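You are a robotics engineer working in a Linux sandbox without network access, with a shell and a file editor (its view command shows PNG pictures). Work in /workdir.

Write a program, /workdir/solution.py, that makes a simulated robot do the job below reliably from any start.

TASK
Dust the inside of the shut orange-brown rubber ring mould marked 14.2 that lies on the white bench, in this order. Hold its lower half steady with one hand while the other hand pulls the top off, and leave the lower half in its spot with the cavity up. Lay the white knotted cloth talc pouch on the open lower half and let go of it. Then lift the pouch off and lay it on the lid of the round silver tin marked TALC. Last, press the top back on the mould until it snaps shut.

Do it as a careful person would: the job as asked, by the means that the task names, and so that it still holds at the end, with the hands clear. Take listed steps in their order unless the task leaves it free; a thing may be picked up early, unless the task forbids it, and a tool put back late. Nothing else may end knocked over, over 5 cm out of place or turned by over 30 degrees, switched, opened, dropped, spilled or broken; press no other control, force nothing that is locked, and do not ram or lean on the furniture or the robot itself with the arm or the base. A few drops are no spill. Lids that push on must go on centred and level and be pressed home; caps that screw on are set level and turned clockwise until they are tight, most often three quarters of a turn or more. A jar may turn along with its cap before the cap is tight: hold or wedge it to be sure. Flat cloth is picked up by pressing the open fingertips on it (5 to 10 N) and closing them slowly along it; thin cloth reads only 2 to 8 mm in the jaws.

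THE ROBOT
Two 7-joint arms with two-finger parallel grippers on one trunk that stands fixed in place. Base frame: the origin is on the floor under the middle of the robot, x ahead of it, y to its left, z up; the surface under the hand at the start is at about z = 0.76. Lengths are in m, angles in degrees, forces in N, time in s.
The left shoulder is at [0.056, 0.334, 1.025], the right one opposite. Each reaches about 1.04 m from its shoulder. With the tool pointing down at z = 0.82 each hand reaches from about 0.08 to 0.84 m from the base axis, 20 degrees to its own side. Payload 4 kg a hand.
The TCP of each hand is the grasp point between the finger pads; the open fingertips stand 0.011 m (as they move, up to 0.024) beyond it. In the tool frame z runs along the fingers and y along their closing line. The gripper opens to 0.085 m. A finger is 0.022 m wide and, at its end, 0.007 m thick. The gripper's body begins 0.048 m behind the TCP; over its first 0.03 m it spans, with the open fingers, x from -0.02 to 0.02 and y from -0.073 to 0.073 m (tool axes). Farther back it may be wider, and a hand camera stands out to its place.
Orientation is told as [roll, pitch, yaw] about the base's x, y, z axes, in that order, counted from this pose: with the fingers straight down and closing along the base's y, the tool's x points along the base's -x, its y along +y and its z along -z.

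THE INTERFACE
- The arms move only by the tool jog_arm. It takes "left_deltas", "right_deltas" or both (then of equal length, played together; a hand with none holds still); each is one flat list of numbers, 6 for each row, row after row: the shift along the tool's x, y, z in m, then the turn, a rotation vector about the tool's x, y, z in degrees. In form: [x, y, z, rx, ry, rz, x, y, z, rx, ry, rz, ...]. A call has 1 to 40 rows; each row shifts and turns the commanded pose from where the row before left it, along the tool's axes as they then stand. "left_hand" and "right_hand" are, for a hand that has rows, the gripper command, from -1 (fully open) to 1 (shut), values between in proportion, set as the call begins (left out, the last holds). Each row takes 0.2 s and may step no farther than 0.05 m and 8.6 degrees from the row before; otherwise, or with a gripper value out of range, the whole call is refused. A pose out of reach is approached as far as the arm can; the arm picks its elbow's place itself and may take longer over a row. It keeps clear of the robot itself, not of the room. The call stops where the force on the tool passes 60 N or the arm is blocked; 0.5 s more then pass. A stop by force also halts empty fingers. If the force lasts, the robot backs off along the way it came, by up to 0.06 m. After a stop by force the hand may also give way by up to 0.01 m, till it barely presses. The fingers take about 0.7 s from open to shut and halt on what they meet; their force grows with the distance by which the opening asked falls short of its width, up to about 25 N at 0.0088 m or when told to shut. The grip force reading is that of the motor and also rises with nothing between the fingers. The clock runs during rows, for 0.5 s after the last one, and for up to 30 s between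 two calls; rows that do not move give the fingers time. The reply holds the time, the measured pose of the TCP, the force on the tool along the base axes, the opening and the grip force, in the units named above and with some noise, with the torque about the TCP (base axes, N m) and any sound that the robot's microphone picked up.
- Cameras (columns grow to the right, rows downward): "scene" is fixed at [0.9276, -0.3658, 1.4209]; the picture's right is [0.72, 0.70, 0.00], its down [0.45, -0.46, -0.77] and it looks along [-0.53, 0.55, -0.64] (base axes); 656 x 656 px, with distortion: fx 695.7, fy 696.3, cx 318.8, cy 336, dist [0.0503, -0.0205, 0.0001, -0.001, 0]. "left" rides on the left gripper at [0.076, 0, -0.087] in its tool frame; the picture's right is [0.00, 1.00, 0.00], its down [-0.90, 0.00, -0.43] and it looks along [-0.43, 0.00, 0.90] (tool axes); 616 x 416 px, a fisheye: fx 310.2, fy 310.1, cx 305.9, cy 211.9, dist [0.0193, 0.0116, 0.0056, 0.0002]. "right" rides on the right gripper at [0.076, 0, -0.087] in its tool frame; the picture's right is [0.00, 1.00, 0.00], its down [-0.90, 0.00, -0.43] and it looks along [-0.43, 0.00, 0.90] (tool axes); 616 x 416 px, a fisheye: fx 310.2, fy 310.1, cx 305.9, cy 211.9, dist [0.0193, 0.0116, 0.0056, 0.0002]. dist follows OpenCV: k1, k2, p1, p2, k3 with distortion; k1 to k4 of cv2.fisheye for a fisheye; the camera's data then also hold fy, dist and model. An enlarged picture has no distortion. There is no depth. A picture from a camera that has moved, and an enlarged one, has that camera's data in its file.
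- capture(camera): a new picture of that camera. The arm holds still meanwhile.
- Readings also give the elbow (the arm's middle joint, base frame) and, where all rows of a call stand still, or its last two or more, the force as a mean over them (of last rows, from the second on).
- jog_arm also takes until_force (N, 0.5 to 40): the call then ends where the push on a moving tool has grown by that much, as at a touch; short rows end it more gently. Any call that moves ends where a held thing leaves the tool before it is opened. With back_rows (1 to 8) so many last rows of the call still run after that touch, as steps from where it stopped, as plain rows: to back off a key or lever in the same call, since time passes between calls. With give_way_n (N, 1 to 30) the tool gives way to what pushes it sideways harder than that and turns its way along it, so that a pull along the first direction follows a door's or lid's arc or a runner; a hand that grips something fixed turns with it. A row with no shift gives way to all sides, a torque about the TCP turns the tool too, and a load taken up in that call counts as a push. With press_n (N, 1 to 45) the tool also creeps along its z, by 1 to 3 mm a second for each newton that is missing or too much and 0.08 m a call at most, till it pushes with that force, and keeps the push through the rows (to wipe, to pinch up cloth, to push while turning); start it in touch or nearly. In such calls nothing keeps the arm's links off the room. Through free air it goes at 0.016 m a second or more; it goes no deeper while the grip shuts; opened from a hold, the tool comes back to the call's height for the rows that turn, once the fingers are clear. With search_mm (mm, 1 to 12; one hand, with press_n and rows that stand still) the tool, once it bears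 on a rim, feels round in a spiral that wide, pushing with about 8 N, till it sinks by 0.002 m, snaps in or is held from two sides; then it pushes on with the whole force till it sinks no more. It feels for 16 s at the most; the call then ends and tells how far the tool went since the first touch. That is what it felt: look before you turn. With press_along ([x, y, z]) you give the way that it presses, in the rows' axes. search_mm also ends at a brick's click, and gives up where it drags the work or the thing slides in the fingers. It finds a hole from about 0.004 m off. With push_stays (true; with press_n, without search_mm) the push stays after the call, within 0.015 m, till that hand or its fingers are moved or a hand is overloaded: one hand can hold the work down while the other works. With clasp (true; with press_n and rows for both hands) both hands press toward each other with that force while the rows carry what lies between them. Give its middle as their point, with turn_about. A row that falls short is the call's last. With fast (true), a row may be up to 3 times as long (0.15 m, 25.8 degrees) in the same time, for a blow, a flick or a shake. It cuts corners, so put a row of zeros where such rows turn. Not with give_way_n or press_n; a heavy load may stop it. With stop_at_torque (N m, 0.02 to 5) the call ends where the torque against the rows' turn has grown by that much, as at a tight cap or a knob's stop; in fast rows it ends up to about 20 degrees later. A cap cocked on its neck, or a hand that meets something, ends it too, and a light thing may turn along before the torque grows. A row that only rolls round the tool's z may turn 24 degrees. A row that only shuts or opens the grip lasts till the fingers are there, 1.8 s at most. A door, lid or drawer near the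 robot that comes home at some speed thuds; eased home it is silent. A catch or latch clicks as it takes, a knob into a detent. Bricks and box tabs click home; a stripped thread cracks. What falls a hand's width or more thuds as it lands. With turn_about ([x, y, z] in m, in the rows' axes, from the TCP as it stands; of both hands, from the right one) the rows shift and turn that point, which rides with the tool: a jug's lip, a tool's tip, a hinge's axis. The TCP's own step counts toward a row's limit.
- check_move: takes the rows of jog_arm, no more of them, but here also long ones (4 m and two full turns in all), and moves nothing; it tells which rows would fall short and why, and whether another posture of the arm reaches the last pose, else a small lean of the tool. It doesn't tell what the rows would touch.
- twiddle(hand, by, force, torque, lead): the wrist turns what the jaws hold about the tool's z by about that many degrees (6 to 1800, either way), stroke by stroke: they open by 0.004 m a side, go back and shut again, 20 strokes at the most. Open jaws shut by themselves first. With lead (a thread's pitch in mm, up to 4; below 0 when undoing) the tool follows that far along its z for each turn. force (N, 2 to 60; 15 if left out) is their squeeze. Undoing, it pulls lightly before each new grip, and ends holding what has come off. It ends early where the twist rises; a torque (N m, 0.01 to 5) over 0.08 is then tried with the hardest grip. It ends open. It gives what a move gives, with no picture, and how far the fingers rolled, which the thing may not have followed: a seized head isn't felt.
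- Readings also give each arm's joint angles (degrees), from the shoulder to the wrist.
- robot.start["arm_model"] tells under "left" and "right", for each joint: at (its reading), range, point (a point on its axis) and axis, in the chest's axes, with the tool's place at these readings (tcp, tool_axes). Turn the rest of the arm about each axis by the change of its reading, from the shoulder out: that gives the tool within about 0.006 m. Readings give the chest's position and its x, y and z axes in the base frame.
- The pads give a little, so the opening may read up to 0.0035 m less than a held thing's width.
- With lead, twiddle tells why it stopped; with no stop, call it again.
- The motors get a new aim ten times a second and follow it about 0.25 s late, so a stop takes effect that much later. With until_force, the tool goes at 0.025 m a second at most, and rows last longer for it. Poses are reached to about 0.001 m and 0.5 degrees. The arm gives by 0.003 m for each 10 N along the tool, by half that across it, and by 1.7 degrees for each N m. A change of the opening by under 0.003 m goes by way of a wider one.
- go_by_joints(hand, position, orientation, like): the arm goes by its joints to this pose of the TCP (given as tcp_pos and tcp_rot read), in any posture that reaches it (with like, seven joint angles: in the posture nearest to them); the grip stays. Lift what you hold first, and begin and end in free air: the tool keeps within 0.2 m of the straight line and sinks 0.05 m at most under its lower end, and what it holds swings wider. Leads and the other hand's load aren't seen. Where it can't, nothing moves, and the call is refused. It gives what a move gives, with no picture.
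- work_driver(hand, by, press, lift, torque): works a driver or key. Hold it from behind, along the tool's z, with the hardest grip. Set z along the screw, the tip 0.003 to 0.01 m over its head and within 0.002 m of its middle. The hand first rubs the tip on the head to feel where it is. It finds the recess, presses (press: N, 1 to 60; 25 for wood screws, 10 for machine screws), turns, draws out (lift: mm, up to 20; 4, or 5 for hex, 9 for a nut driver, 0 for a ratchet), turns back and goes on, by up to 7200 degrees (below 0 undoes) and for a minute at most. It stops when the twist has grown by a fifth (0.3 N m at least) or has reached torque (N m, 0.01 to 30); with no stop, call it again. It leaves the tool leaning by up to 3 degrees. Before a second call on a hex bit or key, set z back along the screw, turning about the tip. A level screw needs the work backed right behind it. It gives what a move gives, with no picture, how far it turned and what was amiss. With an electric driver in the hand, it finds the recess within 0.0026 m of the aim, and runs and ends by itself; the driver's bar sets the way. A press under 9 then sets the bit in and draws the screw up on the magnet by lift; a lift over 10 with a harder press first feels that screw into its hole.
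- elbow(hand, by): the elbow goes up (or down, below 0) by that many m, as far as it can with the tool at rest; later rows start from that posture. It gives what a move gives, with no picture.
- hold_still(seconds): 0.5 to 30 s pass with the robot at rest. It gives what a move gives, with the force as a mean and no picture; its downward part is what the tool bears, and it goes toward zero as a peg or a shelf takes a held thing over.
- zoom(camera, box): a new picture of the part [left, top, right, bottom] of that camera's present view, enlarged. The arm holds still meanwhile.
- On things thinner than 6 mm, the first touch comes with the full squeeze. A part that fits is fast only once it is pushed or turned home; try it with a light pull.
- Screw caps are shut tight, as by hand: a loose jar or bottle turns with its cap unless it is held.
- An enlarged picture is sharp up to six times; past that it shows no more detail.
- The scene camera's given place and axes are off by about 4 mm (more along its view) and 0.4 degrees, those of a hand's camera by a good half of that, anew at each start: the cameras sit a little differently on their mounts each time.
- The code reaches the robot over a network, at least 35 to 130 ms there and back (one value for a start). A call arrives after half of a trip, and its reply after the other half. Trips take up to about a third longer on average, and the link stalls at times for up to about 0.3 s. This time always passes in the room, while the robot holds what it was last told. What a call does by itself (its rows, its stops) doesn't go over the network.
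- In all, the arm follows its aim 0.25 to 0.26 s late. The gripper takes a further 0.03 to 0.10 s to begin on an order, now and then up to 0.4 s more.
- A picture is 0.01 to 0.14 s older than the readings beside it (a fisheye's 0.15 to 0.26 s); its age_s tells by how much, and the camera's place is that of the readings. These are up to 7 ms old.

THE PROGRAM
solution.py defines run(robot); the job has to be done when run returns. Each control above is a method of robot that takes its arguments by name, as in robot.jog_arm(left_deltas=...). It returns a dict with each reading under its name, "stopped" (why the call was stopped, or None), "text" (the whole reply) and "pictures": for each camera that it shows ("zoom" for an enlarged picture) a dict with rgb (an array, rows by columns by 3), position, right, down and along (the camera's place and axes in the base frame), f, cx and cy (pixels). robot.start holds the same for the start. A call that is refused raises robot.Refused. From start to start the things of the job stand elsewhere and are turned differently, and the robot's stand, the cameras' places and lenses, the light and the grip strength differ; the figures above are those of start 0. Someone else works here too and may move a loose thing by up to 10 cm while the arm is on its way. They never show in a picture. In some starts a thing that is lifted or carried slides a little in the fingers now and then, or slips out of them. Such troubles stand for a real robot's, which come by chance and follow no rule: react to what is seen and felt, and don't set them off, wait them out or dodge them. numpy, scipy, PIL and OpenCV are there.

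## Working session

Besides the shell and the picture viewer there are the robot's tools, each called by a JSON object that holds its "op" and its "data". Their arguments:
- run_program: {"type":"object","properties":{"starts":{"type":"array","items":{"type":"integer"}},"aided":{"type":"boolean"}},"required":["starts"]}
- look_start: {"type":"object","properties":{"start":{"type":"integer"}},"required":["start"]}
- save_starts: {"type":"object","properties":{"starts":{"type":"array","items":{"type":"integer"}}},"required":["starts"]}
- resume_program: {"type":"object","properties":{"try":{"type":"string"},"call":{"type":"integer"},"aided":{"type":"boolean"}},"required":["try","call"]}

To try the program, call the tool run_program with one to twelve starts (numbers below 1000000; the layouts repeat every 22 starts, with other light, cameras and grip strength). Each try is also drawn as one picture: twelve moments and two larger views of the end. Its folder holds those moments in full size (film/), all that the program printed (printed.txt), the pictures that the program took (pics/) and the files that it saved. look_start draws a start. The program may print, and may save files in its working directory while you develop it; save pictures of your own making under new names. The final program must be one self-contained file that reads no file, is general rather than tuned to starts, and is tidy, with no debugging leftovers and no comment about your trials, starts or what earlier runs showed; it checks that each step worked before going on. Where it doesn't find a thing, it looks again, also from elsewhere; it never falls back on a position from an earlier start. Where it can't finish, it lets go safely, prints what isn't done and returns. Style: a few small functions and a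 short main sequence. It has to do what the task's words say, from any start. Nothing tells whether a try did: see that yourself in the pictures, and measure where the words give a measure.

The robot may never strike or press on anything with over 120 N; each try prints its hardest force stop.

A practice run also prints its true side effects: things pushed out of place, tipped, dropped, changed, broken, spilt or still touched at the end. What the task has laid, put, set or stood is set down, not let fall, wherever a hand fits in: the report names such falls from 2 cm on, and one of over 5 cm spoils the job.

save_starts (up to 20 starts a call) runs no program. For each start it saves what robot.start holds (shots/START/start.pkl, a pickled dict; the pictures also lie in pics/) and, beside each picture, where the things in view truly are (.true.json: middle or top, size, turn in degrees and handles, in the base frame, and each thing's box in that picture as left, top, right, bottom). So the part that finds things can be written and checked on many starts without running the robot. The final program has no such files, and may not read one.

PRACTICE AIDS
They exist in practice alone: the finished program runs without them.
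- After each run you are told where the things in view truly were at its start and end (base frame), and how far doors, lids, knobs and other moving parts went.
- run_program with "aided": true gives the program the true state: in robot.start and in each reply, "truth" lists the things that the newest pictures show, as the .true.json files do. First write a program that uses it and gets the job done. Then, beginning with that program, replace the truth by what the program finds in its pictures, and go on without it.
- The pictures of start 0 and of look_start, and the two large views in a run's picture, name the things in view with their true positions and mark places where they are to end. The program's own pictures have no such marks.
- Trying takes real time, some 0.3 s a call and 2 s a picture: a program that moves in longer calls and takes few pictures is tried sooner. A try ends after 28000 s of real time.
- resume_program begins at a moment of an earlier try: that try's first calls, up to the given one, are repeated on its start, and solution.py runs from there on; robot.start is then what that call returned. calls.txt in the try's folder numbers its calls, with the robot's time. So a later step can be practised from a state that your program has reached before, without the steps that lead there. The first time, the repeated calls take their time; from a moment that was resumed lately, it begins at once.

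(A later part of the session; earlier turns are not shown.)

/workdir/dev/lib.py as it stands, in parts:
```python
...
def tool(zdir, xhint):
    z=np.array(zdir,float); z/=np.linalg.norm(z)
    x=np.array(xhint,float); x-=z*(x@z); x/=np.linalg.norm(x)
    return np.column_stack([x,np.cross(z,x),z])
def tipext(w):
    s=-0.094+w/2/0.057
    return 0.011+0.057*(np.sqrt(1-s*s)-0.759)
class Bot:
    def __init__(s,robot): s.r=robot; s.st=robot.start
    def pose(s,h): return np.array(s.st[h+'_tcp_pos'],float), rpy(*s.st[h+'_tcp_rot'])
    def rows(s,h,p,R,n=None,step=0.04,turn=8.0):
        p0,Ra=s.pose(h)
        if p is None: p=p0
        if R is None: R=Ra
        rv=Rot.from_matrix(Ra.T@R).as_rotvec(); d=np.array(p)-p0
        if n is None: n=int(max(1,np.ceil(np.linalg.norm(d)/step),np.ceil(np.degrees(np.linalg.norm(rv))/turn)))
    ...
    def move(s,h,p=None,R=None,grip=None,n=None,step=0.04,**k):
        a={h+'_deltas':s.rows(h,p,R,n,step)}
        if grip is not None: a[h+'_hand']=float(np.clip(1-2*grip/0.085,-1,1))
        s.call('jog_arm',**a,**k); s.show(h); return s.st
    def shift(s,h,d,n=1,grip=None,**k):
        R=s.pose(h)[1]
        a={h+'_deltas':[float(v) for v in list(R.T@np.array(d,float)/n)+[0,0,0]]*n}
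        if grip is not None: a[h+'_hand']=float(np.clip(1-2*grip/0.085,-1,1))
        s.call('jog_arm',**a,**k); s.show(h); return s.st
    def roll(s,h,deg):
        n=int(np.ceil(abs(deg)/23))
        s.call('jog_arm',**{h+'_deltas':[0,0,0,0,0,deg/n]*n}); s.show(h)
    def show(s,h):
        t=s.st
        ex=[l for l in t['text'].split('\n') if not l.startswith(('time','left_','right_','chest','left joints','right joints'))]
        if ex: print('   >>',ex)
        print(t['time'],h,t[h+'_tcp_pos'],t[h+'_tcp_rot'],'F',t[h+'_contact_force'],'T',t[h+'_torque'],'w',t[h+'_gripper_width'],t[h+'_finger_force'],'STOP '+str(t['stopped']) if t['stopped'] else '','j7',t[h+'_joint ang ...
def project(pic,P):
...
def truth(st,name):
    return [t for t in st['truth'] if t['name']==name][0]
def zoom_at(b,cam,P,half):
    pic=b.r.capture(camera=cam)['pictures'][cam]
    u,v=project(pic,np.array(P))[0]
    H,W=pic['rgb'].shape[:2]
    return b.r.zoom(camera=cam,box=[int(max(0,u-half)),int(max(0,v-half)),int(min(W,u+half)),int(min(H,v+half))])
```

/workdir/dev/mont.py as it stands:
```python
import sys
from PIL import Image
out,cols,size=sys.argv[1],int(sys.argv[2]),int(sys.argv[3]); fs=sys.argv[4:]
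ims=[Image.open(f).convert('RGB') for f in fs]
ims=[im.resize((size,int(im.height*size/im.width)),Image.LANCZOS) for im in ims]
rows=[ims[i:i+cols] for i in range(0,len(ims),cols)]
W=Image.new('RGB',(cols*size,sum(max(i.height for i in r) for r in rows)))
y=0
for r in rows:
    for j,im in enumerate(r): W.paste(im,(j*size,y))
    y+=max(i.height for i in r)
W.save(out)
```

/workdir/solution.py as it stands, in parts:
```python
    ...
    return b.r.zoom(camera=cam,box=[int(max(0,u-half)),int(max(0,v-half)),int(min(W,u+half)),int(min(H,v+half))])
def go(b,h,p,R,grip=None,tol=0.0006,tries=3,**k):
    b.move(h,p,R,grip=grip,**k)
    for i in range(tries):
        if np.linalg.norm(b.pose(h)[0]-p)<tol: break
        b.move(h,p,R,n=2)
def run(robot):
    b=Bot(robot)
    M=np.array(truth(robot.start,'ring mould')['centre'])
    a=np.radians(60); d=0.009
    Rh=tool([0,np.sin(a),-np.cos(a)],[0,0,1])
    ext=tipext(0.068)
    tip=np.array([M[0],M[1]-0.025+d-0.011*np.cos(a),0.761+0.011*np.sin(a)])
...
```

{"op": "run_program", "data": {"starts": [2], "aided": true}}

```text
start 2: the program ran to its end; ended at 41 s after 42 calls; force stops 0; side effects: spare mould is still touched; spare mould/cap is still touched; picture: runs/005_start2/film.png
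truly, at the start (base frame, m): ring mould middle [0.52, -0.05, 0.77], turned -90.0 degrees; talc pouch middle [0.566, 0.254, 0.778]; talc tin lid middle [0.745, 0.15, 0.778], turned -90.0 degrees; power switch middle [0.695, 0.422, 0.964], turned to 90.0 degrees (shut 0.0, open 90.0); emergency stop middle [0.705, 0.413, 1.057], slid to 0.0 (shut 0.0, open 0.007); mould top middle [0.52, -0.05, 0.786], turned -90.0 degrees; heat key middle [0.747, 0.46, 0.989], slid to -0.0 (shut 0.0, open 0.002); zero key middle [0.743, 0.463, 0.963], slid to -0.0 (shut 0.0, open 0.002); fan key middle [0.767, 0.482, 0.989], slid to -0.0 (shut 0.0, open 0.002); talc tin middle [0.745, 0.15, 0.771], turned -90.0 degrees; time minus key middle [0.762, 0.485, 0.963], slid to -0.0 (shut 0.0, open 0.002); back key middle [0.786, 0.503, 0.989], slid to -0.0 (shut 0.0, open 0.002); time plus key middle [0.782, 0.507, 0.963], slid to -0.0 (shut 0.0, open 0.002); third program key middle [0.778, 0.511, 0.936], slid to -0.0 (shut 0.0, open 0.002); wax ring middle [0.746, 0.031, 0.767], turned -82.0 degrees; stop key middle [0.806, 0.525, 0.989], slid to -0.0 (shut 0.0, open 0.002)
truly, at the end (base frame, m): ring mould middle [0.519, -0.048, 0.771], turned -90.0 degrees; talc pouch middle [0.566, 0.254, 0.778]; talc tin lid middle [0.745, 0.15, 0.778], turned -90.0 degrees; mould top middle [0.518, 0.011, 0.832], turned -90.0 degrees; wax ring middle [0.741, -0.01, 0.767], turned -104.0 degrees; wax ring middle [0.746, 0.031, 0.767], turned -82.0 degrees; steel ring tray middle [0.75, -0.02, 0.768], turned -88.0 degrees; talc tin middle [0.745, 0.15, 0.771], turned -90.0 degrees; bench scale tare button middle [0.734, -0.275, 0.779], slid to -0.0 (shut 0.0, open 0.002); bench scale middle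 [0.82, -0.22, 0.769], turned -90.0 degrees; wax offcut middle [0.852, 0.047, 0.764], turned -50.0 degrees; rubber stamp middle [0.74, -0.39, 0.796], turned -84.0 degrees; wax offcut middle [0.881, 0.179, 0.767], turned -80.0 degrees; ring size mandrel middle [0.92, -0.03, 0.837], turned -90.0 degrees; scrap wax tub middle [0.9, 0.16, 0.787], turned -95.0 degrees
truly, parts that move: power switch turns from 0 (shut) to 90 (open) degrees: 90 at the start, 90 to 90 on the way, 90 at the end; emergency stop slides from 0 (shut) to 7 (open) mm: 0 at the start, 0 to 0 on the way, 0 at the end; heat key slides from 0 (shut) to 2 (open) mm: -0 at the start, -0 to -0 on the way, -0 at the end; zero key slides from 0 (shut) to 2 (open) mm: -0 at the start, -0 to -0 on the way, -0 at the end; fan key slides from 0 (shut) to 2 (open) mm: -0 at the start, -0 to -0 on the way, -0 at the end; time minus key slides from 0 (shut) to 2 (open) mm: -0 at the start, -0 to -0 on the way, -0 at the end; back key slides from 0 (shut) to 2 (open) mm: -0 at the start, -0 to -0 on the way, -0 at the end; time plus key slides from 0 (shut) to 2 (open) mm: -0 at the start, -0 to -0 on the way, -0 at the end
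.44, -0.07, 0.03] w 0.0682 32.5  j7 -72.6
38.0 right [0.5189, -0.0849, 0.7864] [0.1, 60.8, -89.5] F [-0.3, 0.5, 16.7] T [0.3, 0.0, -0.04] w 0.0682 32.7  j7 137.0
40.4 left [0.5181, 0.0192, 0.8486] [0.0, -18.0, -90.0] F [0.4, -0.8, -1.2] T [-0.02, -0.03, 0.03] w 0.0682 32.5  j7 -64.3
[{'name': 'ring mould', 'centre': [0.519, -0.048, 0.771], 'size': [0.05, 0.068, 0.02], 'yaw': -90.0, 'tilt': 2, 'foot_top_z': [0.76, 0.782]}, {'name': 'talc pouch', 'centre': [0.566, 0.254, 0.778], 'corners': [[0.613, 0.331, 0.768], [0.562, 0.332, 0.775], [0.535, 0.166, 0.768], [0.554, 0.152, 0.76]], 'top_z': 0.804}, {'name': 'talc tin lid', 'centre': [0.745, 0.15, 0.778], 'size': [0.112, 0.112, 0.011], 'yaw': -90.0, 'tilt': 0, 'foot_top_z': [0.772, 0.783]}, {'name': 'mould top', 'centre': [0.518, 0.011, 0.832], 'size': [0.05, 0.068, 0.018], 'yaw': -90.0, 'tilt': 9, 'foot_top_z': [0.819, 0.844]}, {'name': 'wax ring', 'centre': [0.741, -0.01, 0.767], 'size': [0.023, 0.041, 0.011], 'yaw': -104.0, 'tilt': 4, 'foot_top_z': [0.76, 0.774]}, {'name': 'wax ring', 'centre': [0.746, 0.031, 0.767], 'size': [0.023, 0.041, 0.011], 'yaw': -82.0, 'tilt': 4, 'foot_top_z': [0.76, 0.774]}, {'name': 'steel ring tray', 'centre': [0.75, -0.02, 0.768], 'size': [0.16, 0.11, 0.016], 'yaw': -88.0, 'tilt': 0, 'foot_top_z': [0.76, 0.776]}, {'name': 'talc tin', 'centre': [0.745, 0.15, 0.771], 'size': [0.106, 0.106, 0.022], 'yaw': -90.0, 'tilt': 0, 'foot_top_z': [0.76, 0.782]}, {'name': 'bench scale tare button', 'centre': [0.734, -0.275, 0.779], 'handles': [[0.734, -0.275, 0.781]], 'moves': 'slides', 'axis': [0.0, 0.0, -1.0], 'now': -0.0, 'shut_open': [0.0, 0.002]}, {'name': 'bench scale', 'centre': [0.82, -0.22, 0.769], 'size': [0.17, 0.22, 0.018], 'yaw': -90.0, 'tilt': 0, 'foot_top_z': [0.76, 0.778]}, {'name': 'wax offcut',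 'centre': [0.852, 0.047, 0.764], 'size': [0.036, 0.016, 0.008], 'yaw': -50.0, 'tilt': 1, 'foot_top_z': [0.76, 0.768]}, {'name': 'rubber stamp', 'centre': [0.74, -0.39, 0.796], 'size': [0.058, 0.03, 0.072], 'yaw': -84.0, 'tilt': 0, 'foot_top_z': [0.76, 0.832]}, {'name': 'wax offcut', 'centre': [0.881, 0.179, 0.767], 'size': [0.036, 0.016, 0.008], 'yaw': -80.0, 'tilt': 1, 'foot_top_z': [0.763, 0.771]}, {'name': 'ring size mandrel', 'centre': [0.92, -0.03, 0.837], 'size': [0.072, 0.072, 0.154], 'yaw': -90.0, 'tilt': 0, 'foot_top_z': [0.76, 0.914]}, {'name': 'scrap wax tub', 'centre': [0.9, 0.16, 0.787], 'size': [0.12, 0.09, 0.055], 'yaw': -95.0, 'tilt': 0, 'foot_top_z': [0.76, 0.815]}]
```

```bash
cd /workdir; sed -n '10,70p' runs/005_start2/printed.txt | cut -c1-200 | grep -v "^\[{"; python3 dev/mont.py view/a.png 3 560 runs/005_start2/pics/*zoom*.png
```

```text
   >> ['heard: pop']
13.1 right [0.5194, -0.0872, 0.7787] [-0.1, 60.1, -89.8] F [0.0, 0.0, -0.6] T [0.02, 0.05, 0.01] w 0.0682 32.7  j7 137.1
left hand would fall short: row 11, 12 (row 11: joint 6, 7 at its end (1 is at the shoulder); short by 0.009 m and 4.0 degrees; another posture of the arm reaches the last pose)
18.0 left [0.4844, 0.2451, 1.0121] [0.1, -0.1, -90.0] F [-1.0, -1.0, -0.8] T [0.05, 0.0, 0.03] w 0.0852 0.0  j7 -53.4
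19.8 left [0.5186, 0.0396, 0.9206] [-0.5, -17.7, -89.8] F [-0.1, -0.1, 0.1] T [-0.02, 0.01, -0.03] w 0.0852 0.0  j7 -67.2
21.1 left [0.5211, -0.0352, 0.8401] [0.1, -17.9, -90.0] F [-0.8, -0.1, 0.1] T [-0.03, 0.0, -0.01] w 0.0852 0.1  j7 -72.3
22.1 left [0.5204, -0.0325, 0.8421] [0.2, -18.0, -90.0] F [-0.4, 0.0, 0.0] T [0.01, -0.01, 0.01] w 0.0852 0.0  j7 -71.8
23.1 left [0.5207, -0.0323, 0.841] [0.2, -18.0, -90.0] F [-0.1, 0.3, 0.7] T [-0.03, -0.02, -0.01] w 0.0852 0.0  j7 -71.8
24.1 left [0.5193, -0.0329, 0.8409] [0.1, -18.5, -90.4] F [-0.8, -0.3, -0.2] T [0.02, -0.01, 0.0] w 0.0852 0.0  j7 -71.0
25.1 left [0.5207, -0.0432, 0.8015] [-0.4, -17.9, -89.8] F [-0.8, 0.0, 0.4] T [0.0, 0.04, -0.03] w 0.0852 0.0  j7 -71.6
26.1 left [0.5198, -0.0423, 0.8011] [0.2, -18.0, -90.0] F [0.5, -0.1, 0.5] T [-0.01, -0.02, 0.01] w 0.0852 0.1  j7 -70.8
   >> ['heard: snap']
27.8 left [0.5198, -0.0421, 0.8014] [0.0, -17.9, -90.0] F [0.6, -0.3, 0.5] T [0.02, 0.06, 0.0] w 0.0682 32.6  j7 -70.9
   >> ['heard: snap']
27.8 right [0.5195, -0.0874, 0.7787] [-0.1, 60.1, -90.0] F [1.4, -0.8, 0.2] T [0.05, -0.03, -0.01] w 0.0682 32.5  j7 137.1
   >> ['heard: pop']
29.0 left [0.5197, -0.0419, 0.8018] [0.0, -17.8, -90.0] F [-1.4, 0.4, -3.5] T [0.09, -0.07, 0.01] w 0.0682 32.3  j7 -71.1
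   >> ['heard: pop']
29.0 right [0.5196, -0.0873, 0.7792] [-0.2, 60.2, -90.0] F [0.6, 0.7, 1.7] T [0.02, 0.1, -0.03] w 0.0682 32.6  j7 137.1
30.0 left [0.5195, -0.0419, 0.8031] [0.1, -17.7, -90.0] F [-0.9, -0.2, -6.0] T [0.14, -0.09, 0.02] w 0.0682 32.2  j7 -71.3
30.0 right [0.5195, -0.0874, 0.7802] [-0.1, 60.4, -89.9] F [1.5, -0.1, 3.9] T [0.11, 0.1, -0.03] w 0.0682 32.4  j7 137.1
31.0 left [0.5194, -0.0415, 0.8043] [0.0, -17.5, -89.9] F [-1.1, 1.5, -8.4] T [0.23, 0.02, 0.01] w 0.0682 32.1  j7 -71.5
31.0 right [0.5193, -0.0868, 0.7817] [-0.2, 60.3, -89.9] F [0.4, -2.0, 7.7] T [0.14, 0.04, -0.06] w 0.0682 32.5  j7 137.0
   >> ['heard: snap']
32.0 left [0.5201, -0.0416, 0.8058] [0.0, -17.4, -90.0] F [-1.4, 0.7, -11.3] T [0.3, -0.03, 0.03] w 0.0682 32.4  j7 -71.8
   >> ['heard: snap']
32.0 right [0.52, -0.0866, 0.7828] [-0.1, 60.4, -89.9] F [0.9, -1.0, 10.7] T [0.2, 0.04, -0.05] w 0.0682 33.3  j7 136.9
   >> ['heard: pop']
33.0 left [0.5193, -0.0413, 0.8072] [0.0, -17.2, -89.9] F [-0.7, 0.8, -12.9] T [0.35, 0.0, 0.0] w 0.0682 32.3  j7 -72.0
   >> ['heard: pop']
33.0 right [0.5194, -0.0862, 0.7838] [-0.1, 60.5, -89.8] F [0.1, -0.2, 12.2] T [0.21, 0.02, -0.09] w 0.0682 33.0  j7 137.0
   >> ['heard: snap']
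34.0 left [0.5193, -0.0409, 0.8078] [0.0, -17.1, -89.9] F [0.5, 0.4, -13.7] T [0.31, -0.01, 0.05] w 0.0682 31.9  j7 -72.1
   >> ['heard: snap']
34.0 right [0.5193, -0.086, 0.7843] [0.0, 60.6, -89.7] F [-0.4, -2.0, 13.0] T [0.3, 0.03, 0.0] w 0.0682 32.5  j7 137.0
   >> ['heard: pop']
35.0 left [0.5187, -0.0409, 0.8097] [0.0, -16.9, -89.9] F [1.8, 1.6, -16.0] T [0.46, -0.05, 0.1] w 0.0682 32.4  j7 -72.4
   >> ['heard: pop']
35.0 right [0.5188, -0.0859, 0.7855] [0.1, 60.7, -89.6] F [-0.9, -1.6, 15.1] T [0.26, -0.02, -0.05] w 0.0682 32.6  j7 137.0
36.0 left [0.5194, -0.041, 0.8109] [0.0, -17.0, -89.9] F [-0.2, 0.7, -17.2] T [0.45, -0.01, 0.06] w 0.0682 32.4  j7 -72.4
36.0 right [0.5193, -0.0857, 0.7858] [0.1, 60.7, -89.6] F [-0.2, -0.2, 15.3] T [0.25, 0.0, -0.04] w 0.0682 32.8  j7 137.0
37.0 left [0.5188, -0.0409, 0.813] [0.0, -17.0, -89.9] F [0.1, -0.1, -17.5] T [0.45, -0.08, 0.09] w 0.0682 32.3  j7 -72.5
37.0 right [0.519, -0.0851, 0.7862] [0.1, 60.8, -89.5] F [-0.3, 1.3, 16.1] T [0.25, 0.01, -0.05] w 0.0682 33.0  j7 137.0
38.0 left [0.5187, -0.0409, 0.8145] [0.0, -16.9, -89.9] F [0.6, -0.3, -17.8] T [0.44, -0.07, 0.03] w 0.0682 32.5  j7 -72.6
38.0 right [0.5189, -0.0849, 0.7864] [0.1, 60.8, -89.5] F [-0.3, 0.5, 16.7] T [0.3, 0.0, -0.04] w 0.0682 32.7  j7 137.0
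40.4 left [0.5181, 0.0192, 0.8486] [0.0, -18.0, -90.0] F [0.4, -0.8, -1.2] T [-0.02, -0.03, 0.03] w 0.0682 32.5  j7 -64.3
```

View /workdir/view/a.png

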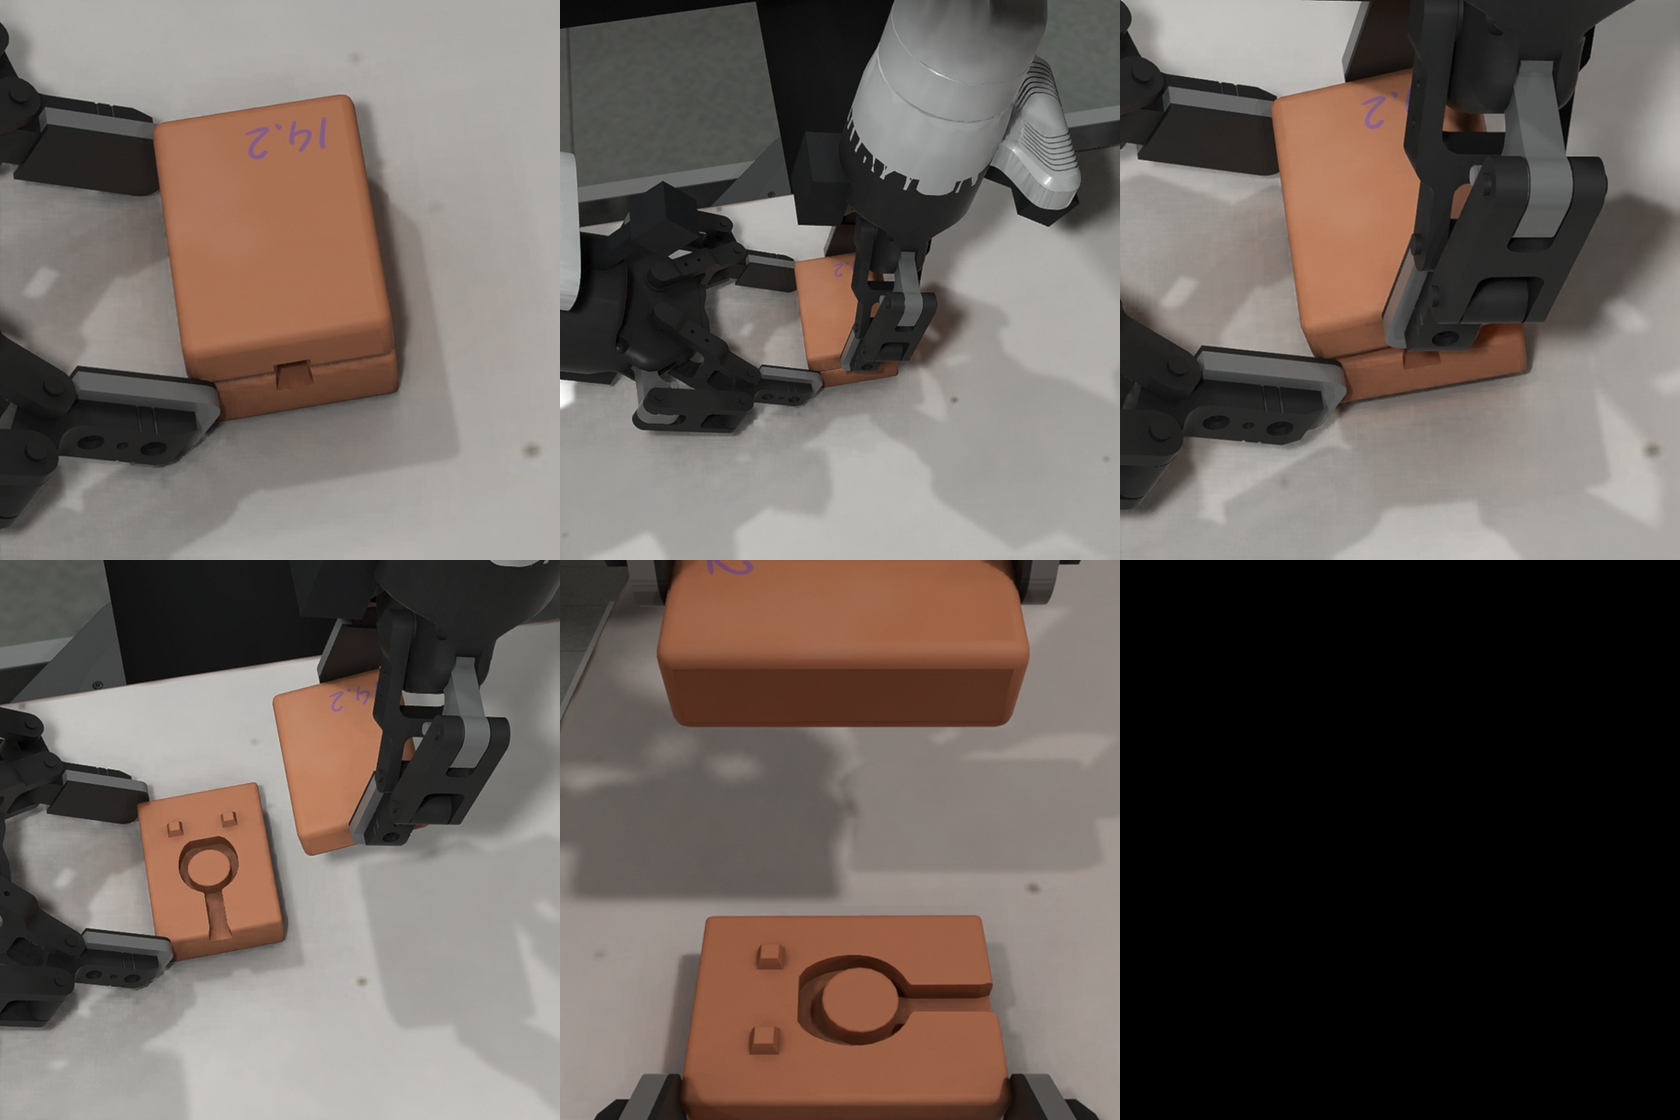

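```bash
cd /workdir; python3 - <<'E'
s=open('dev/lib.py').read()
s=s.replace("class Bot:","LOG=open('log.txt','w')\ndef print(*a):\n    LOG.write(' '.join(str(x) for x in a)+'\\n'); LOG.flush()\nclass Bot:")
s=s.replace("        if ex: print('   >>',ex)\n","").replace("t[h+'_joint angles'][6])","t[h+'_joint angles'][6],ex or '')")
s+='''
def go(b,h,p,R,grip=None,tol=0.0006,tries=3,**k):
    b.move(h,p,R,grip=grip,**k)
    for i in range(tries):
        if np.linalg.norm(b.pose(h)[0]-p)<tol: break
        b.move(h,p,R,n=2)
def tr(b,names=('ring mould','mould top')):
    T=b.r.capture(camera='scene')['truth']
    print('  TRUE',[(t['name'],t['centre'],t.get('yaw'),t.get('tilt'),t.get('foot_top_z'),t.get('corners')) for t in T if t['name'] in names])
    return {t['name']:t for t in T}
'''
open('dev/lib.py','w').write(s)
E
cat > dev/e3.py <<'E'
def run(robot):
    b=Bot(robot)
    M=np.array(truth(robot.start,'ring mould')['centre'])
    ext=tipext(0.068)
    t=np.radians(18)
    Rp=tool([0,-np.sin(t),-np.cos(t)],[0,1,0])
    tip=np.array([M[0],M[1]+0.002,0.7795+0.011*np.sin(t)])
    pp=tip-Rp[:,2]*ext
    b.roll('left',-270)
    b.move('left',pp+[0,0.08,0.12],Rp)
    b.move('left',pp+[0,0.01,0.04],Rp)
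    go(b,'left',pp,Rp)
    b.shift('left',[0,0,0],n=1,grip=0)
    go(b,'left',pp+[0,0,0.02],Rp); tr(b)
    a=np.radians(60); d=0.016
    Rh=tool([0,np.sin(a),-np.cos(a)],[0,0,1])
    tip=np.array([M[0],M[1]-0.025+d-0.011*np.cos(a),0.766+0.011*np.sin(a)])
    ph=tip-Rh[:,2]*ext
    b.move('right',ph+[0,-0.1,0.12],Rh)
    b.move('right',ph+[0,-0.03,0.0],Rh)
    go(b,'right',ph,Rh)
    b.shift('right',[0,0,0],n=1,grip=0); 
    zoom_at(b,'scene',M,55)
    for i in range(14):
        b.shift('left',[0,0,0.002],n=2); b.show('right')
    tr(b)
E
cat dev/lib.py dev/e3.py > solution.py
```

```text
(no output)
```

{"op": "run_program", "data": {"starts": [2], "aided": true}}

```text
start 2: the program ran to its end; ended at 41 s after 36 calls; force stops 0; side effects: spare mould is still touched; spare mould/cap is still touched; picture: runs/006_start2/film.png
truly, at the start (base frame, m): ring mould middle [0.52, -0.05, 0.77], turned -90.0 degrees; talc pouch middle [0.566, 0.254, 0.778]; talc tin lid middle [0.745, 0.15, 0.778], turned -90.0 degrees; power switch middle [0.695, 0.422, 0.964], turned to 90.0 degrees (shut 0.0, open 90.0); emergency stop middle [0.705, 0.413, 1.057], slid to 0.0 (shut 0.0, open 0.007); mould top middle [0.52, -0.05, 0.786], turned -90.0 degrees; heat key middle [0.747, 0.46, 0.989], slid to -0.0 (shut 0.0, open 0.002); zero key middle [0.743, 0.463, 0.963], slid to -0.0 (shut 0.0, open 0.002); fan key middle [0.767, 0.482, 0.989], slid to -0.0 (shut 0.0, open 0.002); talc tin middle [0.745, 0.15, 0.771], turned -90.0 degrees; time minus key middle [0.762, 0.485, 0.963], slid to -0.0 (shut 0.0, open 0.002); back key middle [0.786, 0.503, 0.989], slid to -0.0 (shut 0.0, open 0.002); time plus key middle [0.782, 0.507, 0.963],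 slid to -0.0 (shut 0.0, open 0.002); third program key middle [0.778, 0.511, 0.936], slid to -0.0 (shut 0.0, open 0.002); wax ring middle [0.746, 0.031, 0.767], turned -82.0 degrees; stop key middle [0.806, 0.525, 0.989], slid to -0.0 (shut 0.0, open 0.002)
truly, at the end (base frame, m): ring mould middle [0.52, -0.051, 0.789], turned -90.0 degrees; talc pouch middle [0.566, 0.254, 0.778]; talc tin lid middle [0.745, 0.15, 0.778], turned -90.0 degrees; mould top middle [0.52, -0.05, 0.835], turned -90.0 degrees; wax ring middle [0.741, -0.01, 0.767], turned -104.0 degrees; steel ring tray middle [0.75, -0.02, 0.768], turned -88.0 degrees; wax ring middle [0.746, 0.031, 0.767], turned -82.0 degrees; bench scale tare button middle [0.734, -0.275, 0.779], slid to -0.0 (shut 0.0, open 0.002); talc tin middle [0.745, 0.15, 0.771], turned -90.0 degrees; bench scale middle [0.82, -0.22, 0.769], turned -90.0 degrees; wax offcut middle [0.852, 0.047, 0.764], turned -50.0 degrees; rubber stamp middle [0.74, -0.39, 0.796], turned -84.0 degrees; ring size mandrel middle [0.92, -0.03, 0.837], turned -90.0 degrees; wax offcut middle [0.881, 0.179, 0.767], turned -80.0 degrees; scrap wax tub middle [0.9, 0.16, 0.787], turned -95.0 degrees
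truly, parts that move: power switch turns from 0 (shut) to 90 (open) degrees: 90 at the start, 90 to 90 on the way, 90 at the end; emergency stop slides from 0 (shut) to 7 (open) mm: 0 at the start, 0 to 0 on the way, 0 at the end; heat key slides from 0 (shut) to 2 (open) mm: -0 at the start, -0 to -0 on the way, -0 at the end; zero key slides from 0 (shut) to 2 (open) mm: -0 at the start, -0 to -0 on the way, -0 at the end; fan key slides from 0 (shut) to 2 (open) mm: -0 at the start, -0 to -0 on the way, -0 at the end; time minus key slides from 0 (shut) to 2 (open) mm: -0 at the start, -0 to -0 on the way, -0 at the end; back key slides from 0 (shut) to 2 (open) mm: -0 at the start, -0 to -0 on the way, -0 at the end; time plus key slides from 0 (shut) to 2 (open) mm: -0 at the start, -0 to -0 on the way, -0 at the end
```

```bash
cd /workdir; d=$(ls -d runs/* | tail -1); ls $d; tail -n +5 $d/log.txt | cut -c1-220
```

```text
calls.txt
film
film.png
log.txt
pics
printed.txt
solution.py
9.6 left [0.5197, -0.0414, 0.7989] [0.0, -18.2, -90.1] F [-0.6, 0.1, 0.1] T [0.0, 0.04, 0.0] w 0.0852 0.1  j7 -70.4 
10.6 left [0.5205, -0.0431, 0.8004] [0.1, -18.2, -90.1] F [-0.2, 0.9, 0.6] T [-0.02, 0.01, -0.02] w 0.0852 0.1  j7 -70.7 
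11.6 left [0.5198, -0.0419, 0.7993] [0.2, -17.7, -90.2] F [-0.2, -0.1, -0.3] T [0.0, 0.02, 0.02] w 0.0852 0.0  j7 -70.9 
13.3 left [0.5202, -0.0417, 0.7994] [-0.3, -17.6, -90.1] F [0.2, 0.5, 3.6] T [-0.01, 0.03, 0.04] w 0.0682 32.7  j7 -71.2 
14.1 left [0.5189, -0.0441, 0.8175] [0.0, -18.0, -89.6] F [0.8, 0.0, -1.4] T [0.0, -0.02, -0.01] w 0.0682 32.4  j7 -72.5 
15.1 left [0.5207, -0.0425, 0.8196] [0.0, -18.0, -90.2] F [0.4, 0.0, -1.9] T [0.01, 0.0, 0.02] w 0.0682 32.9  j7 -72.0 
16.1 left [0.5197, -0.043, 0.8189] [0.0, -18.0, -90.2] F [0.4, -0.2, -0.3] T [0.04, -0.02, 0.03] w 0.0682 32.3  j7 -71.9 
  TRUE [('ring mould', [0.52, -0.052, 0.79], -90.0, 0, [0.779, 0.8], None), ('mould top', [0.52, -0.051, 0.806], -90.0, 0, [0.797, 0.815], None)]
19.6 right [0.52, -0.1792, 0.9044] [-0.2, 60.0, -90.2] F [0.1, -0.3, 0.6] T [-0.02, 0.02, -0.01] w 0.0852 0.1  j7 127.2 
21.1 right [0.52, -0.1091, 0.7812] [0.0, 60.0, -89.8] F [0.2, -0.4, -0.8] T [0.05, 0.02, 0.02] w 0.0852 0.0  j7 137.7 
21.9 right [0.5196, -0.0791, 0.7855] [-0.1, 59.9, -90.2] F [-0.2, -0.5, 0.1] T [0.02, 0.0, -0.02] w 0.0852 0.1  j7 137.1 
22.8 right [0.5208, -0.0786, 0.7844] [-0.1, 60.0, -90.2] F [-0.4, -0.2, 0.2] T [0.02, -0.01, -0.03] w 0.0852 0.0  j7 137.1 
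23.8 right [0.5205, -0.0798, 0.7843] [0.0, 60.0, -90.2] F [-0.5, -0.3, -0.8] T [-0.01, -0.01, 0.02] w 0.0852 0.0  j7 137.2 
24.8 right [0.5194, -0.0793, 0.7844] [0.2, 60.3, -89.7] F [0.9, -0.7, -0.7] T [0.0, 0.02, 0.01] w 0.0852 0.2  j7 137.4 
26.5 right [0.5199, -0.0798, 0.7843] [0.3, 60.1, -89.7] F [-0.8, 0.0, 0.5] T [-0.08, 0.01, 0.0] w 0.0678 32.4  j7 137.3 ['heard: pop']
27.8 left [0.5199, -0.0433, 0.8206] [0.0, -17.9, -90.2] F [-0.6, 0.0, -0.1] T [0.0, 0.02, 0.02] w 0.0682 32.3  j7 -72.2 
27.8 right [0.5199, -0.0798, 0.7847] [0.3, 60.2, -89.6] F [0.4, -0.9, -0.1] T [0.02, -0.02, 0.01] w 0.0678 33.2  j7 137.4 
28.7 left [0.5208, -0.0421, 0.8229] [0.0, -18.0, -90.2] F [-0.3, 0.4, -1.0] T [-0.01, 0.01, -0.02] w 0.0682 32.9  j7 -72.1 
28.7 right [0.5196, -0.0793, 0.7844] [0.2, 60.2, -89.7] F [0.1, 0.1, -0.5] T [-0.04, 0.03, 0.0] w 0.0678 32.6  j7 137.4 
29.7 left [0.5208, -0.0423, 0.8253] [0.0, -18.0, -90.2] F [0.3, -0.3, -0.1] T [0.0, -0.03, -0.01] w 0.0682 32.7  j7 -72.3 
29.7 right [0.5198, -0.0795, 0.7844] [0.3, 60.2, -89.7] F [0.4, 1.1, 0.3] T [-0.04, -0.04, -0.02] w 0.0678 32.6  j7 137.4 
30.7 left [0.5207, -0.0422, 0.8272] [0.0, -18.0, -90.2] F [0.4, -0.6, -0.4] T [0.03, -0.01, -0.03] w 0.0682 32.8  j7 -72.4 
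30.7 right [0.5198, -0.0795, 0.7844] [0.3, 60.2, -89.7] F [0.3, -0.4, -1.0] T [-0.02, -0.03, -0.03] w 0.0678 32.9  j7 137.4 
31.7 left [0.5206, -0.0424, 0.8289] [0.0, -18.0, -90.2] F [0.2, 0.3, -0.9] T [0.01, 0.03, -0.02] w 0.0682 32.8  j7 -72.5 
31.7 right [0.5198, -0.0795, 0.7844] [0.3, 60.2, -89.7] F [0.0, -0.3, 1.0] T [-0.03, -0.02, 0.0] w 0.0678 32.9  j7 137.4 
32.7 left [0.5206, -0.042, 0.8319] [0.0, -18.0, -90.2] F [-0.2, 0.1, -0.7] T [0.01, -0.02, -0.01] w 0.0682 32.6  j7 -72.7 
32.7 right [0.5198, -0.0795, 0.7844] [0.3, 60.2, -89.7] F [0.2, 0.5, -0.2] T [-0.02, -0.01, -0.01] w 0.0678 32.8  j7 137.4 
33.7 left [0.5206, -0.0416, 0.834] [0.0, -18.0, -90.2] F [1.0, 0.1, -0.3] T [0.04, -0.05, -0.02] w 0.0682 32.5  j7 -72.8 
33.7 right [0.5198, -0.0795, 0.7844] [0.3, 60.2, -89.7] F [0.0, 0.6, 0.2] T [-0.05, -0.01, 0.03] w 0.0678 31.9  j7 137.4 
34.7 left [0.5208, -0.0416, 0.8357] [0.0, -18.0, -90.2] F [0.0, -0.1, -0.6] T [-0.05, 0.01, -0.02] w 0.0682 32.4  j7 -72.9 
34.7 right [0.5198, -0.0795, 0.7844] [0.3, 60.2, -89.7] F [0.9, -0.2, 0.2] T [-0.02, -0.05, 0.02] w 0.0678 32.5  j7 137.4 
35.7 left [0.5208, -0.0417, 0.8383] [0.0, -18.0, -90.2] F [-0.6, 0.5, -1.3] T [0.0, 0.03, -0.02] w 0.0682 32.6  j7 -73.1 
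35.7 right [0.5198, -0.0795, 0.7844] [0.3, 60.2, -89.7] F [0.2, 0.1, -0.1] T [-0.06, 0.0, 0.02] w 0.0678 33.1  j7 137.4 
36.7 left [0.5206, -0.0419, 0.8401] [0.0, -18.0, -90.2] F [0.8, 0.3, 0.2] T [0.0, 0.03, 0.02] w 0.0682 32.9  j7 -73.2 
36.7 right [0.5198, -0.0795, 0.7844] [0.3, 60.2, -89.7] F [0.1, -0.1, -0.1] T [-0.04, 0.0, -0.02] w 0.0678 32.5  j7 137.4 
37.7 left [0.5206, -0.0418, 0.8421] [0.0, -18.0, -90.2] F [-0.2, 0.3, -1.1] T [0.02, 0.03, -0.04] w 0.0682 32.5  j7 -73.3 
37.7 right [0.5198, -0.0795, 0.7844] [0.3, 60.2, -89.7] F [-0.4, -0.1, -0.2] T [-0.03, -0.04, -0.01] w 0.0678 32.5  j7 137.4 
38.7 left [0.5207, -0.0406, 0.8441] [0.0, -18.0, -90.2] F [0.0, -0.1, 0.1] T [0.01, 0.0, 0.01] w 0.0682 32.6  j7 -73.3 
38.7 right [0.5198, -0.0795, 0.7844] [0.3, 60.2, -89.7] F [0.0, 0.0, -0.8] T [0.02, -0.03, -0.02] w 0.0678 32.4  j7 137.4 
39.7 left [0.5203, -0.0418, 0.8462] [0.0, -18.0, -90.2] F [-0.4, 0.3, -0.2] T [0.0, 0.03, 0.05] w 0.0682 32.6  j7 -73.5 
39.7 right [0.5198, -0.0795, 0.7844] [0.3, 60.2, -89.7] F [0.3, 0.2, -0.7] T [-0.03, 0.0, -0.03] w 0.0678 33.4  j7 137.4 
40.7 left [0.5202, -0.0416, 0.848] [0.0, -18.0, -90.2] F [-0.4, -0.7, -1.3] T [0.01, -0.04, -0.01] w 0.0682 32.8  j7 -73.6 
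40.7 right [0.5198, -0.0795, 0.7844] [0.3, 60.2, -89.7] F [0.5, -0.2, -0.5] T [-0.02, 0.02, -0.03] w 0.0678 32.6  j7 137.4 
  TRUE [('ring mould', [0.52, -0.051, 0.789], -90.0, 0, [0.779, 0.8], None), ('mould top', [0.52, -0.05, 0.835], -90.0, 1, [0.826, 0.844], None)]
```

```bash
cd /workdir; cat > dev/e4.py <<'E'
def trial(b,M,alpha,d,sq,first):
    print('=== TRIAL',alpha,d,sq,first)
    ext=tipext(0.068)
    t=np.radians(18 if alpha>55 else 28)
    Rp=tool([0,-np.sin(t),-np.cos(t)],[0,1,0])
    pp=np.array([M[0],M[1]+0.002,0.7805+0.011*np.sin(t)])-Rp[:,2]*ext
    a=np.radians(alpha)
    Rh=tool([0,np.sin(a),-np.cos(a)],[0,0,1])
    ph=np.array([M[0],M[1]-0.025+d-0.011*np.cos(a),0.761+0.011*np.sin(a)])-Rh[:,2]*ext
    Q=b.show; b.show=lambda h:None
    b.move('left',pp+[0,0.03,0.05],Rp)
    b.move('right',ph+[0,-0.04,0.02],Rh)
    go(b,'left',pp,Rp,grip=0.08); go(b,'right',ph,Rh,grip=0.08)
    b.show=Q
    seq=[('left',0.071),('left',0.066),('left',0),('right',0.071),('right',0.068-sq)]
    if first=='right': seq=seq[3:]+seq[:3]
    for h,w in seq: b.shift(h,[0,0,0],grip=w)
    for i in range(6):
        b.shift('left',[0,0,0.002 if i<4 else 0.006],n=2); print('      R',b.st['right_tcp_pos'],b.st['right_contact_force'])
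    tr(b)
    b.show=lambda h:None
    b.shift('right',[0,0,0],grip=0.085); b.move('right',ph+[0,-0.04,0.02],Rh)
    b.show=Q
    b.move('left',pp+[0,0,0.005],Rp)
    b.shift('left',[0,0,-0.012],n=6,until_force=12)
    b.shift('left',[0,0,0],grip=0.085); b.move('left',pp+[0,0.03,0.05],Rp)
    return np.array(tr(b)['ring mould']['centre'])
def run(robot):
    b=Bot(robot)
    M=np.array(truth(robot.start,'ring mould')['centre'])
    b.roll('left',-270)
    b.move('right',M+[0,-0.15,0.12],tool([0,0.866,-0.5],[0,0,1]))
    for a in [(60,0.009,0.003,'left'),(60,0.009,0.003,'right'),(48,0.007,0.003,'left'),(48,0.007,0.003,'right')]:
        M=trial(b,M,*a)
E
cat dev/lib.py dev/e4.py > solution.py; cat > dev/last.sh <<'E'
d=$(ls -d /workdir/runs/* | tail -1); echo $d; sed -e 's/ T \[[^]]*\]//' -e 's/j7 [-0-9.]*//' -e 's/, None//g' $d/log.txt | cut -c1-${1:-200}
E
chmod +x dev/last.sh
```

```text
(no output)
```

{"op": "run_program", "data": {"starts": [2], "aided": true}}

```text
start 2: the program ran to its end; ended at 117 s after 112 calls; force stops 0; side effects: none; picture: runs/007_start2/film.png
truly, at the start (base frame, m): ring mould middle [0.52, -0.05, 0.77], turned -90.0 degrees; talc pouch middle [0.566, 0.254, 0.778]; talc tin lid middle [0.745, 0.15, 0.778], turned -90.0 degrees; power switch middle [0.695, 0.422, 0.964], turned to 90.0 degrees (shut 0.0, open 90.0); emergency stop middle [0.705, 0.413, 1.057], slid to 0.0 (shut 0.0, open 0.007); mould top middle [0.52, -0.05, 0.786], turned -90.0 degrees; heat key middle [0.747, 0.46, 0.989], slid to -0.0 (shut 0.0, open 0.002); zero key middle [0.743, 0.463, 0.963], slid to -0.0 (shut 0.0, open 0.002); fan key middle [0.767, 0.482, 0.989], slid to -0.0 (shut 0.0, open 0.002); talc tin middle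 [0.745, 0.15, 0.771], turned -90.0 degrees; time minus key middle [0.762, 0.485, 0.963], slid to -0.0 (shut 0.0, open 0.002); back key middle [0.786, 0.503, 0.989], slid to -0.0 (shut 0.0, open 0.002); time plus key middle [0.782, 0.507, 0.963], slid to -0.0 (shut 0.0, open 0.002); third program key middle [0.778, 0.511, 0.936], slid to -0.0 (shut 0.0, open 0.002); wax ring middle [0.746, 0.031, 0.767], turned -82.0 degrees; stop key middle [0.806, 0.525, 0.989], slid to -0.0 (shut 0.0, open 0.002)
truly, at the end (base frame, m): ring mould middle [0.52, -0.049, 0.77], turned -90.0 degrees; talc pouch middle [0.566, 0.254, 0.778]; talc tin lid middle [0.745, 0.15, 0.778], turned -90.0 degrees; mould top middle [0.52, -0.049, 0.786], turned -90.0 degrees; wax ring middle [0.741, -0.01, 0.767], turned -104.0 degrees; wax ring middle [0.746, 0.031, 0.767], turned -82.0 degrees; steel ring tray middle [0.75, -0.02, 0.768], turned -88.0 degrees; bench scale tare button middle [0.734, -0.275, 0.779], slid to -0.0 (shut 0.0, open 0.002); talc tin middle [0.745, 0.15, 0.771], turned -90.0 degrees; bench scale middle [0.82, -0.22, 0.769], turned -90.0 degrees; rubber stamp middle [0.74, -0.39, 0.796], turned -84.0 degrees; wax offcut middle [0.852, 0.047, 0.764], turned -50.0 degrees; ring size mandrel middle [0.92, -0.03, 0.837], turned -90.0 degrees; wax offcut middle [0.881, 0.179, 0.767], turned -80.0 degrees; scrap wax tub middle [0.9, 0.16, 0.787], turned -95.0 degrees
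truly, parts that move: power switch turns from 0 (shut) to 90 (open) degrees: 90 at the start, 90 to 90 on the way, 90 at the end; emergency stop slides from 0 (shut) to 7 (open) mm: 0 at the start, 0 to 0 on the way, 0 at the end; heat key slides from 0 (shut) to 2 (open) mm: -0 at the start, -0 to -0 on the way, -0 at the end; zero key slides from 0 (shut) to 2 (open) mm: -0 at the start, -0 to -0 on the way, -0 at the end; fan key slides from 0 (shut) to 2 (open) mm: -0 at the start, -0 to -0 on the way, -0 at the end; time minus key slides from 0 (shut) to 2 (open) mm: -0 at the start, -0 to -0 on the way, -0 at the end; back key slides from 0 (shut) to 2 (open) mm: -0 at the start, -0 to -0 on the way, -0 at the end; time plus key slides from 0 (shut) to 2 (open) mm: -0 at the start, -0 to -0 on the way, -0 at the end
```

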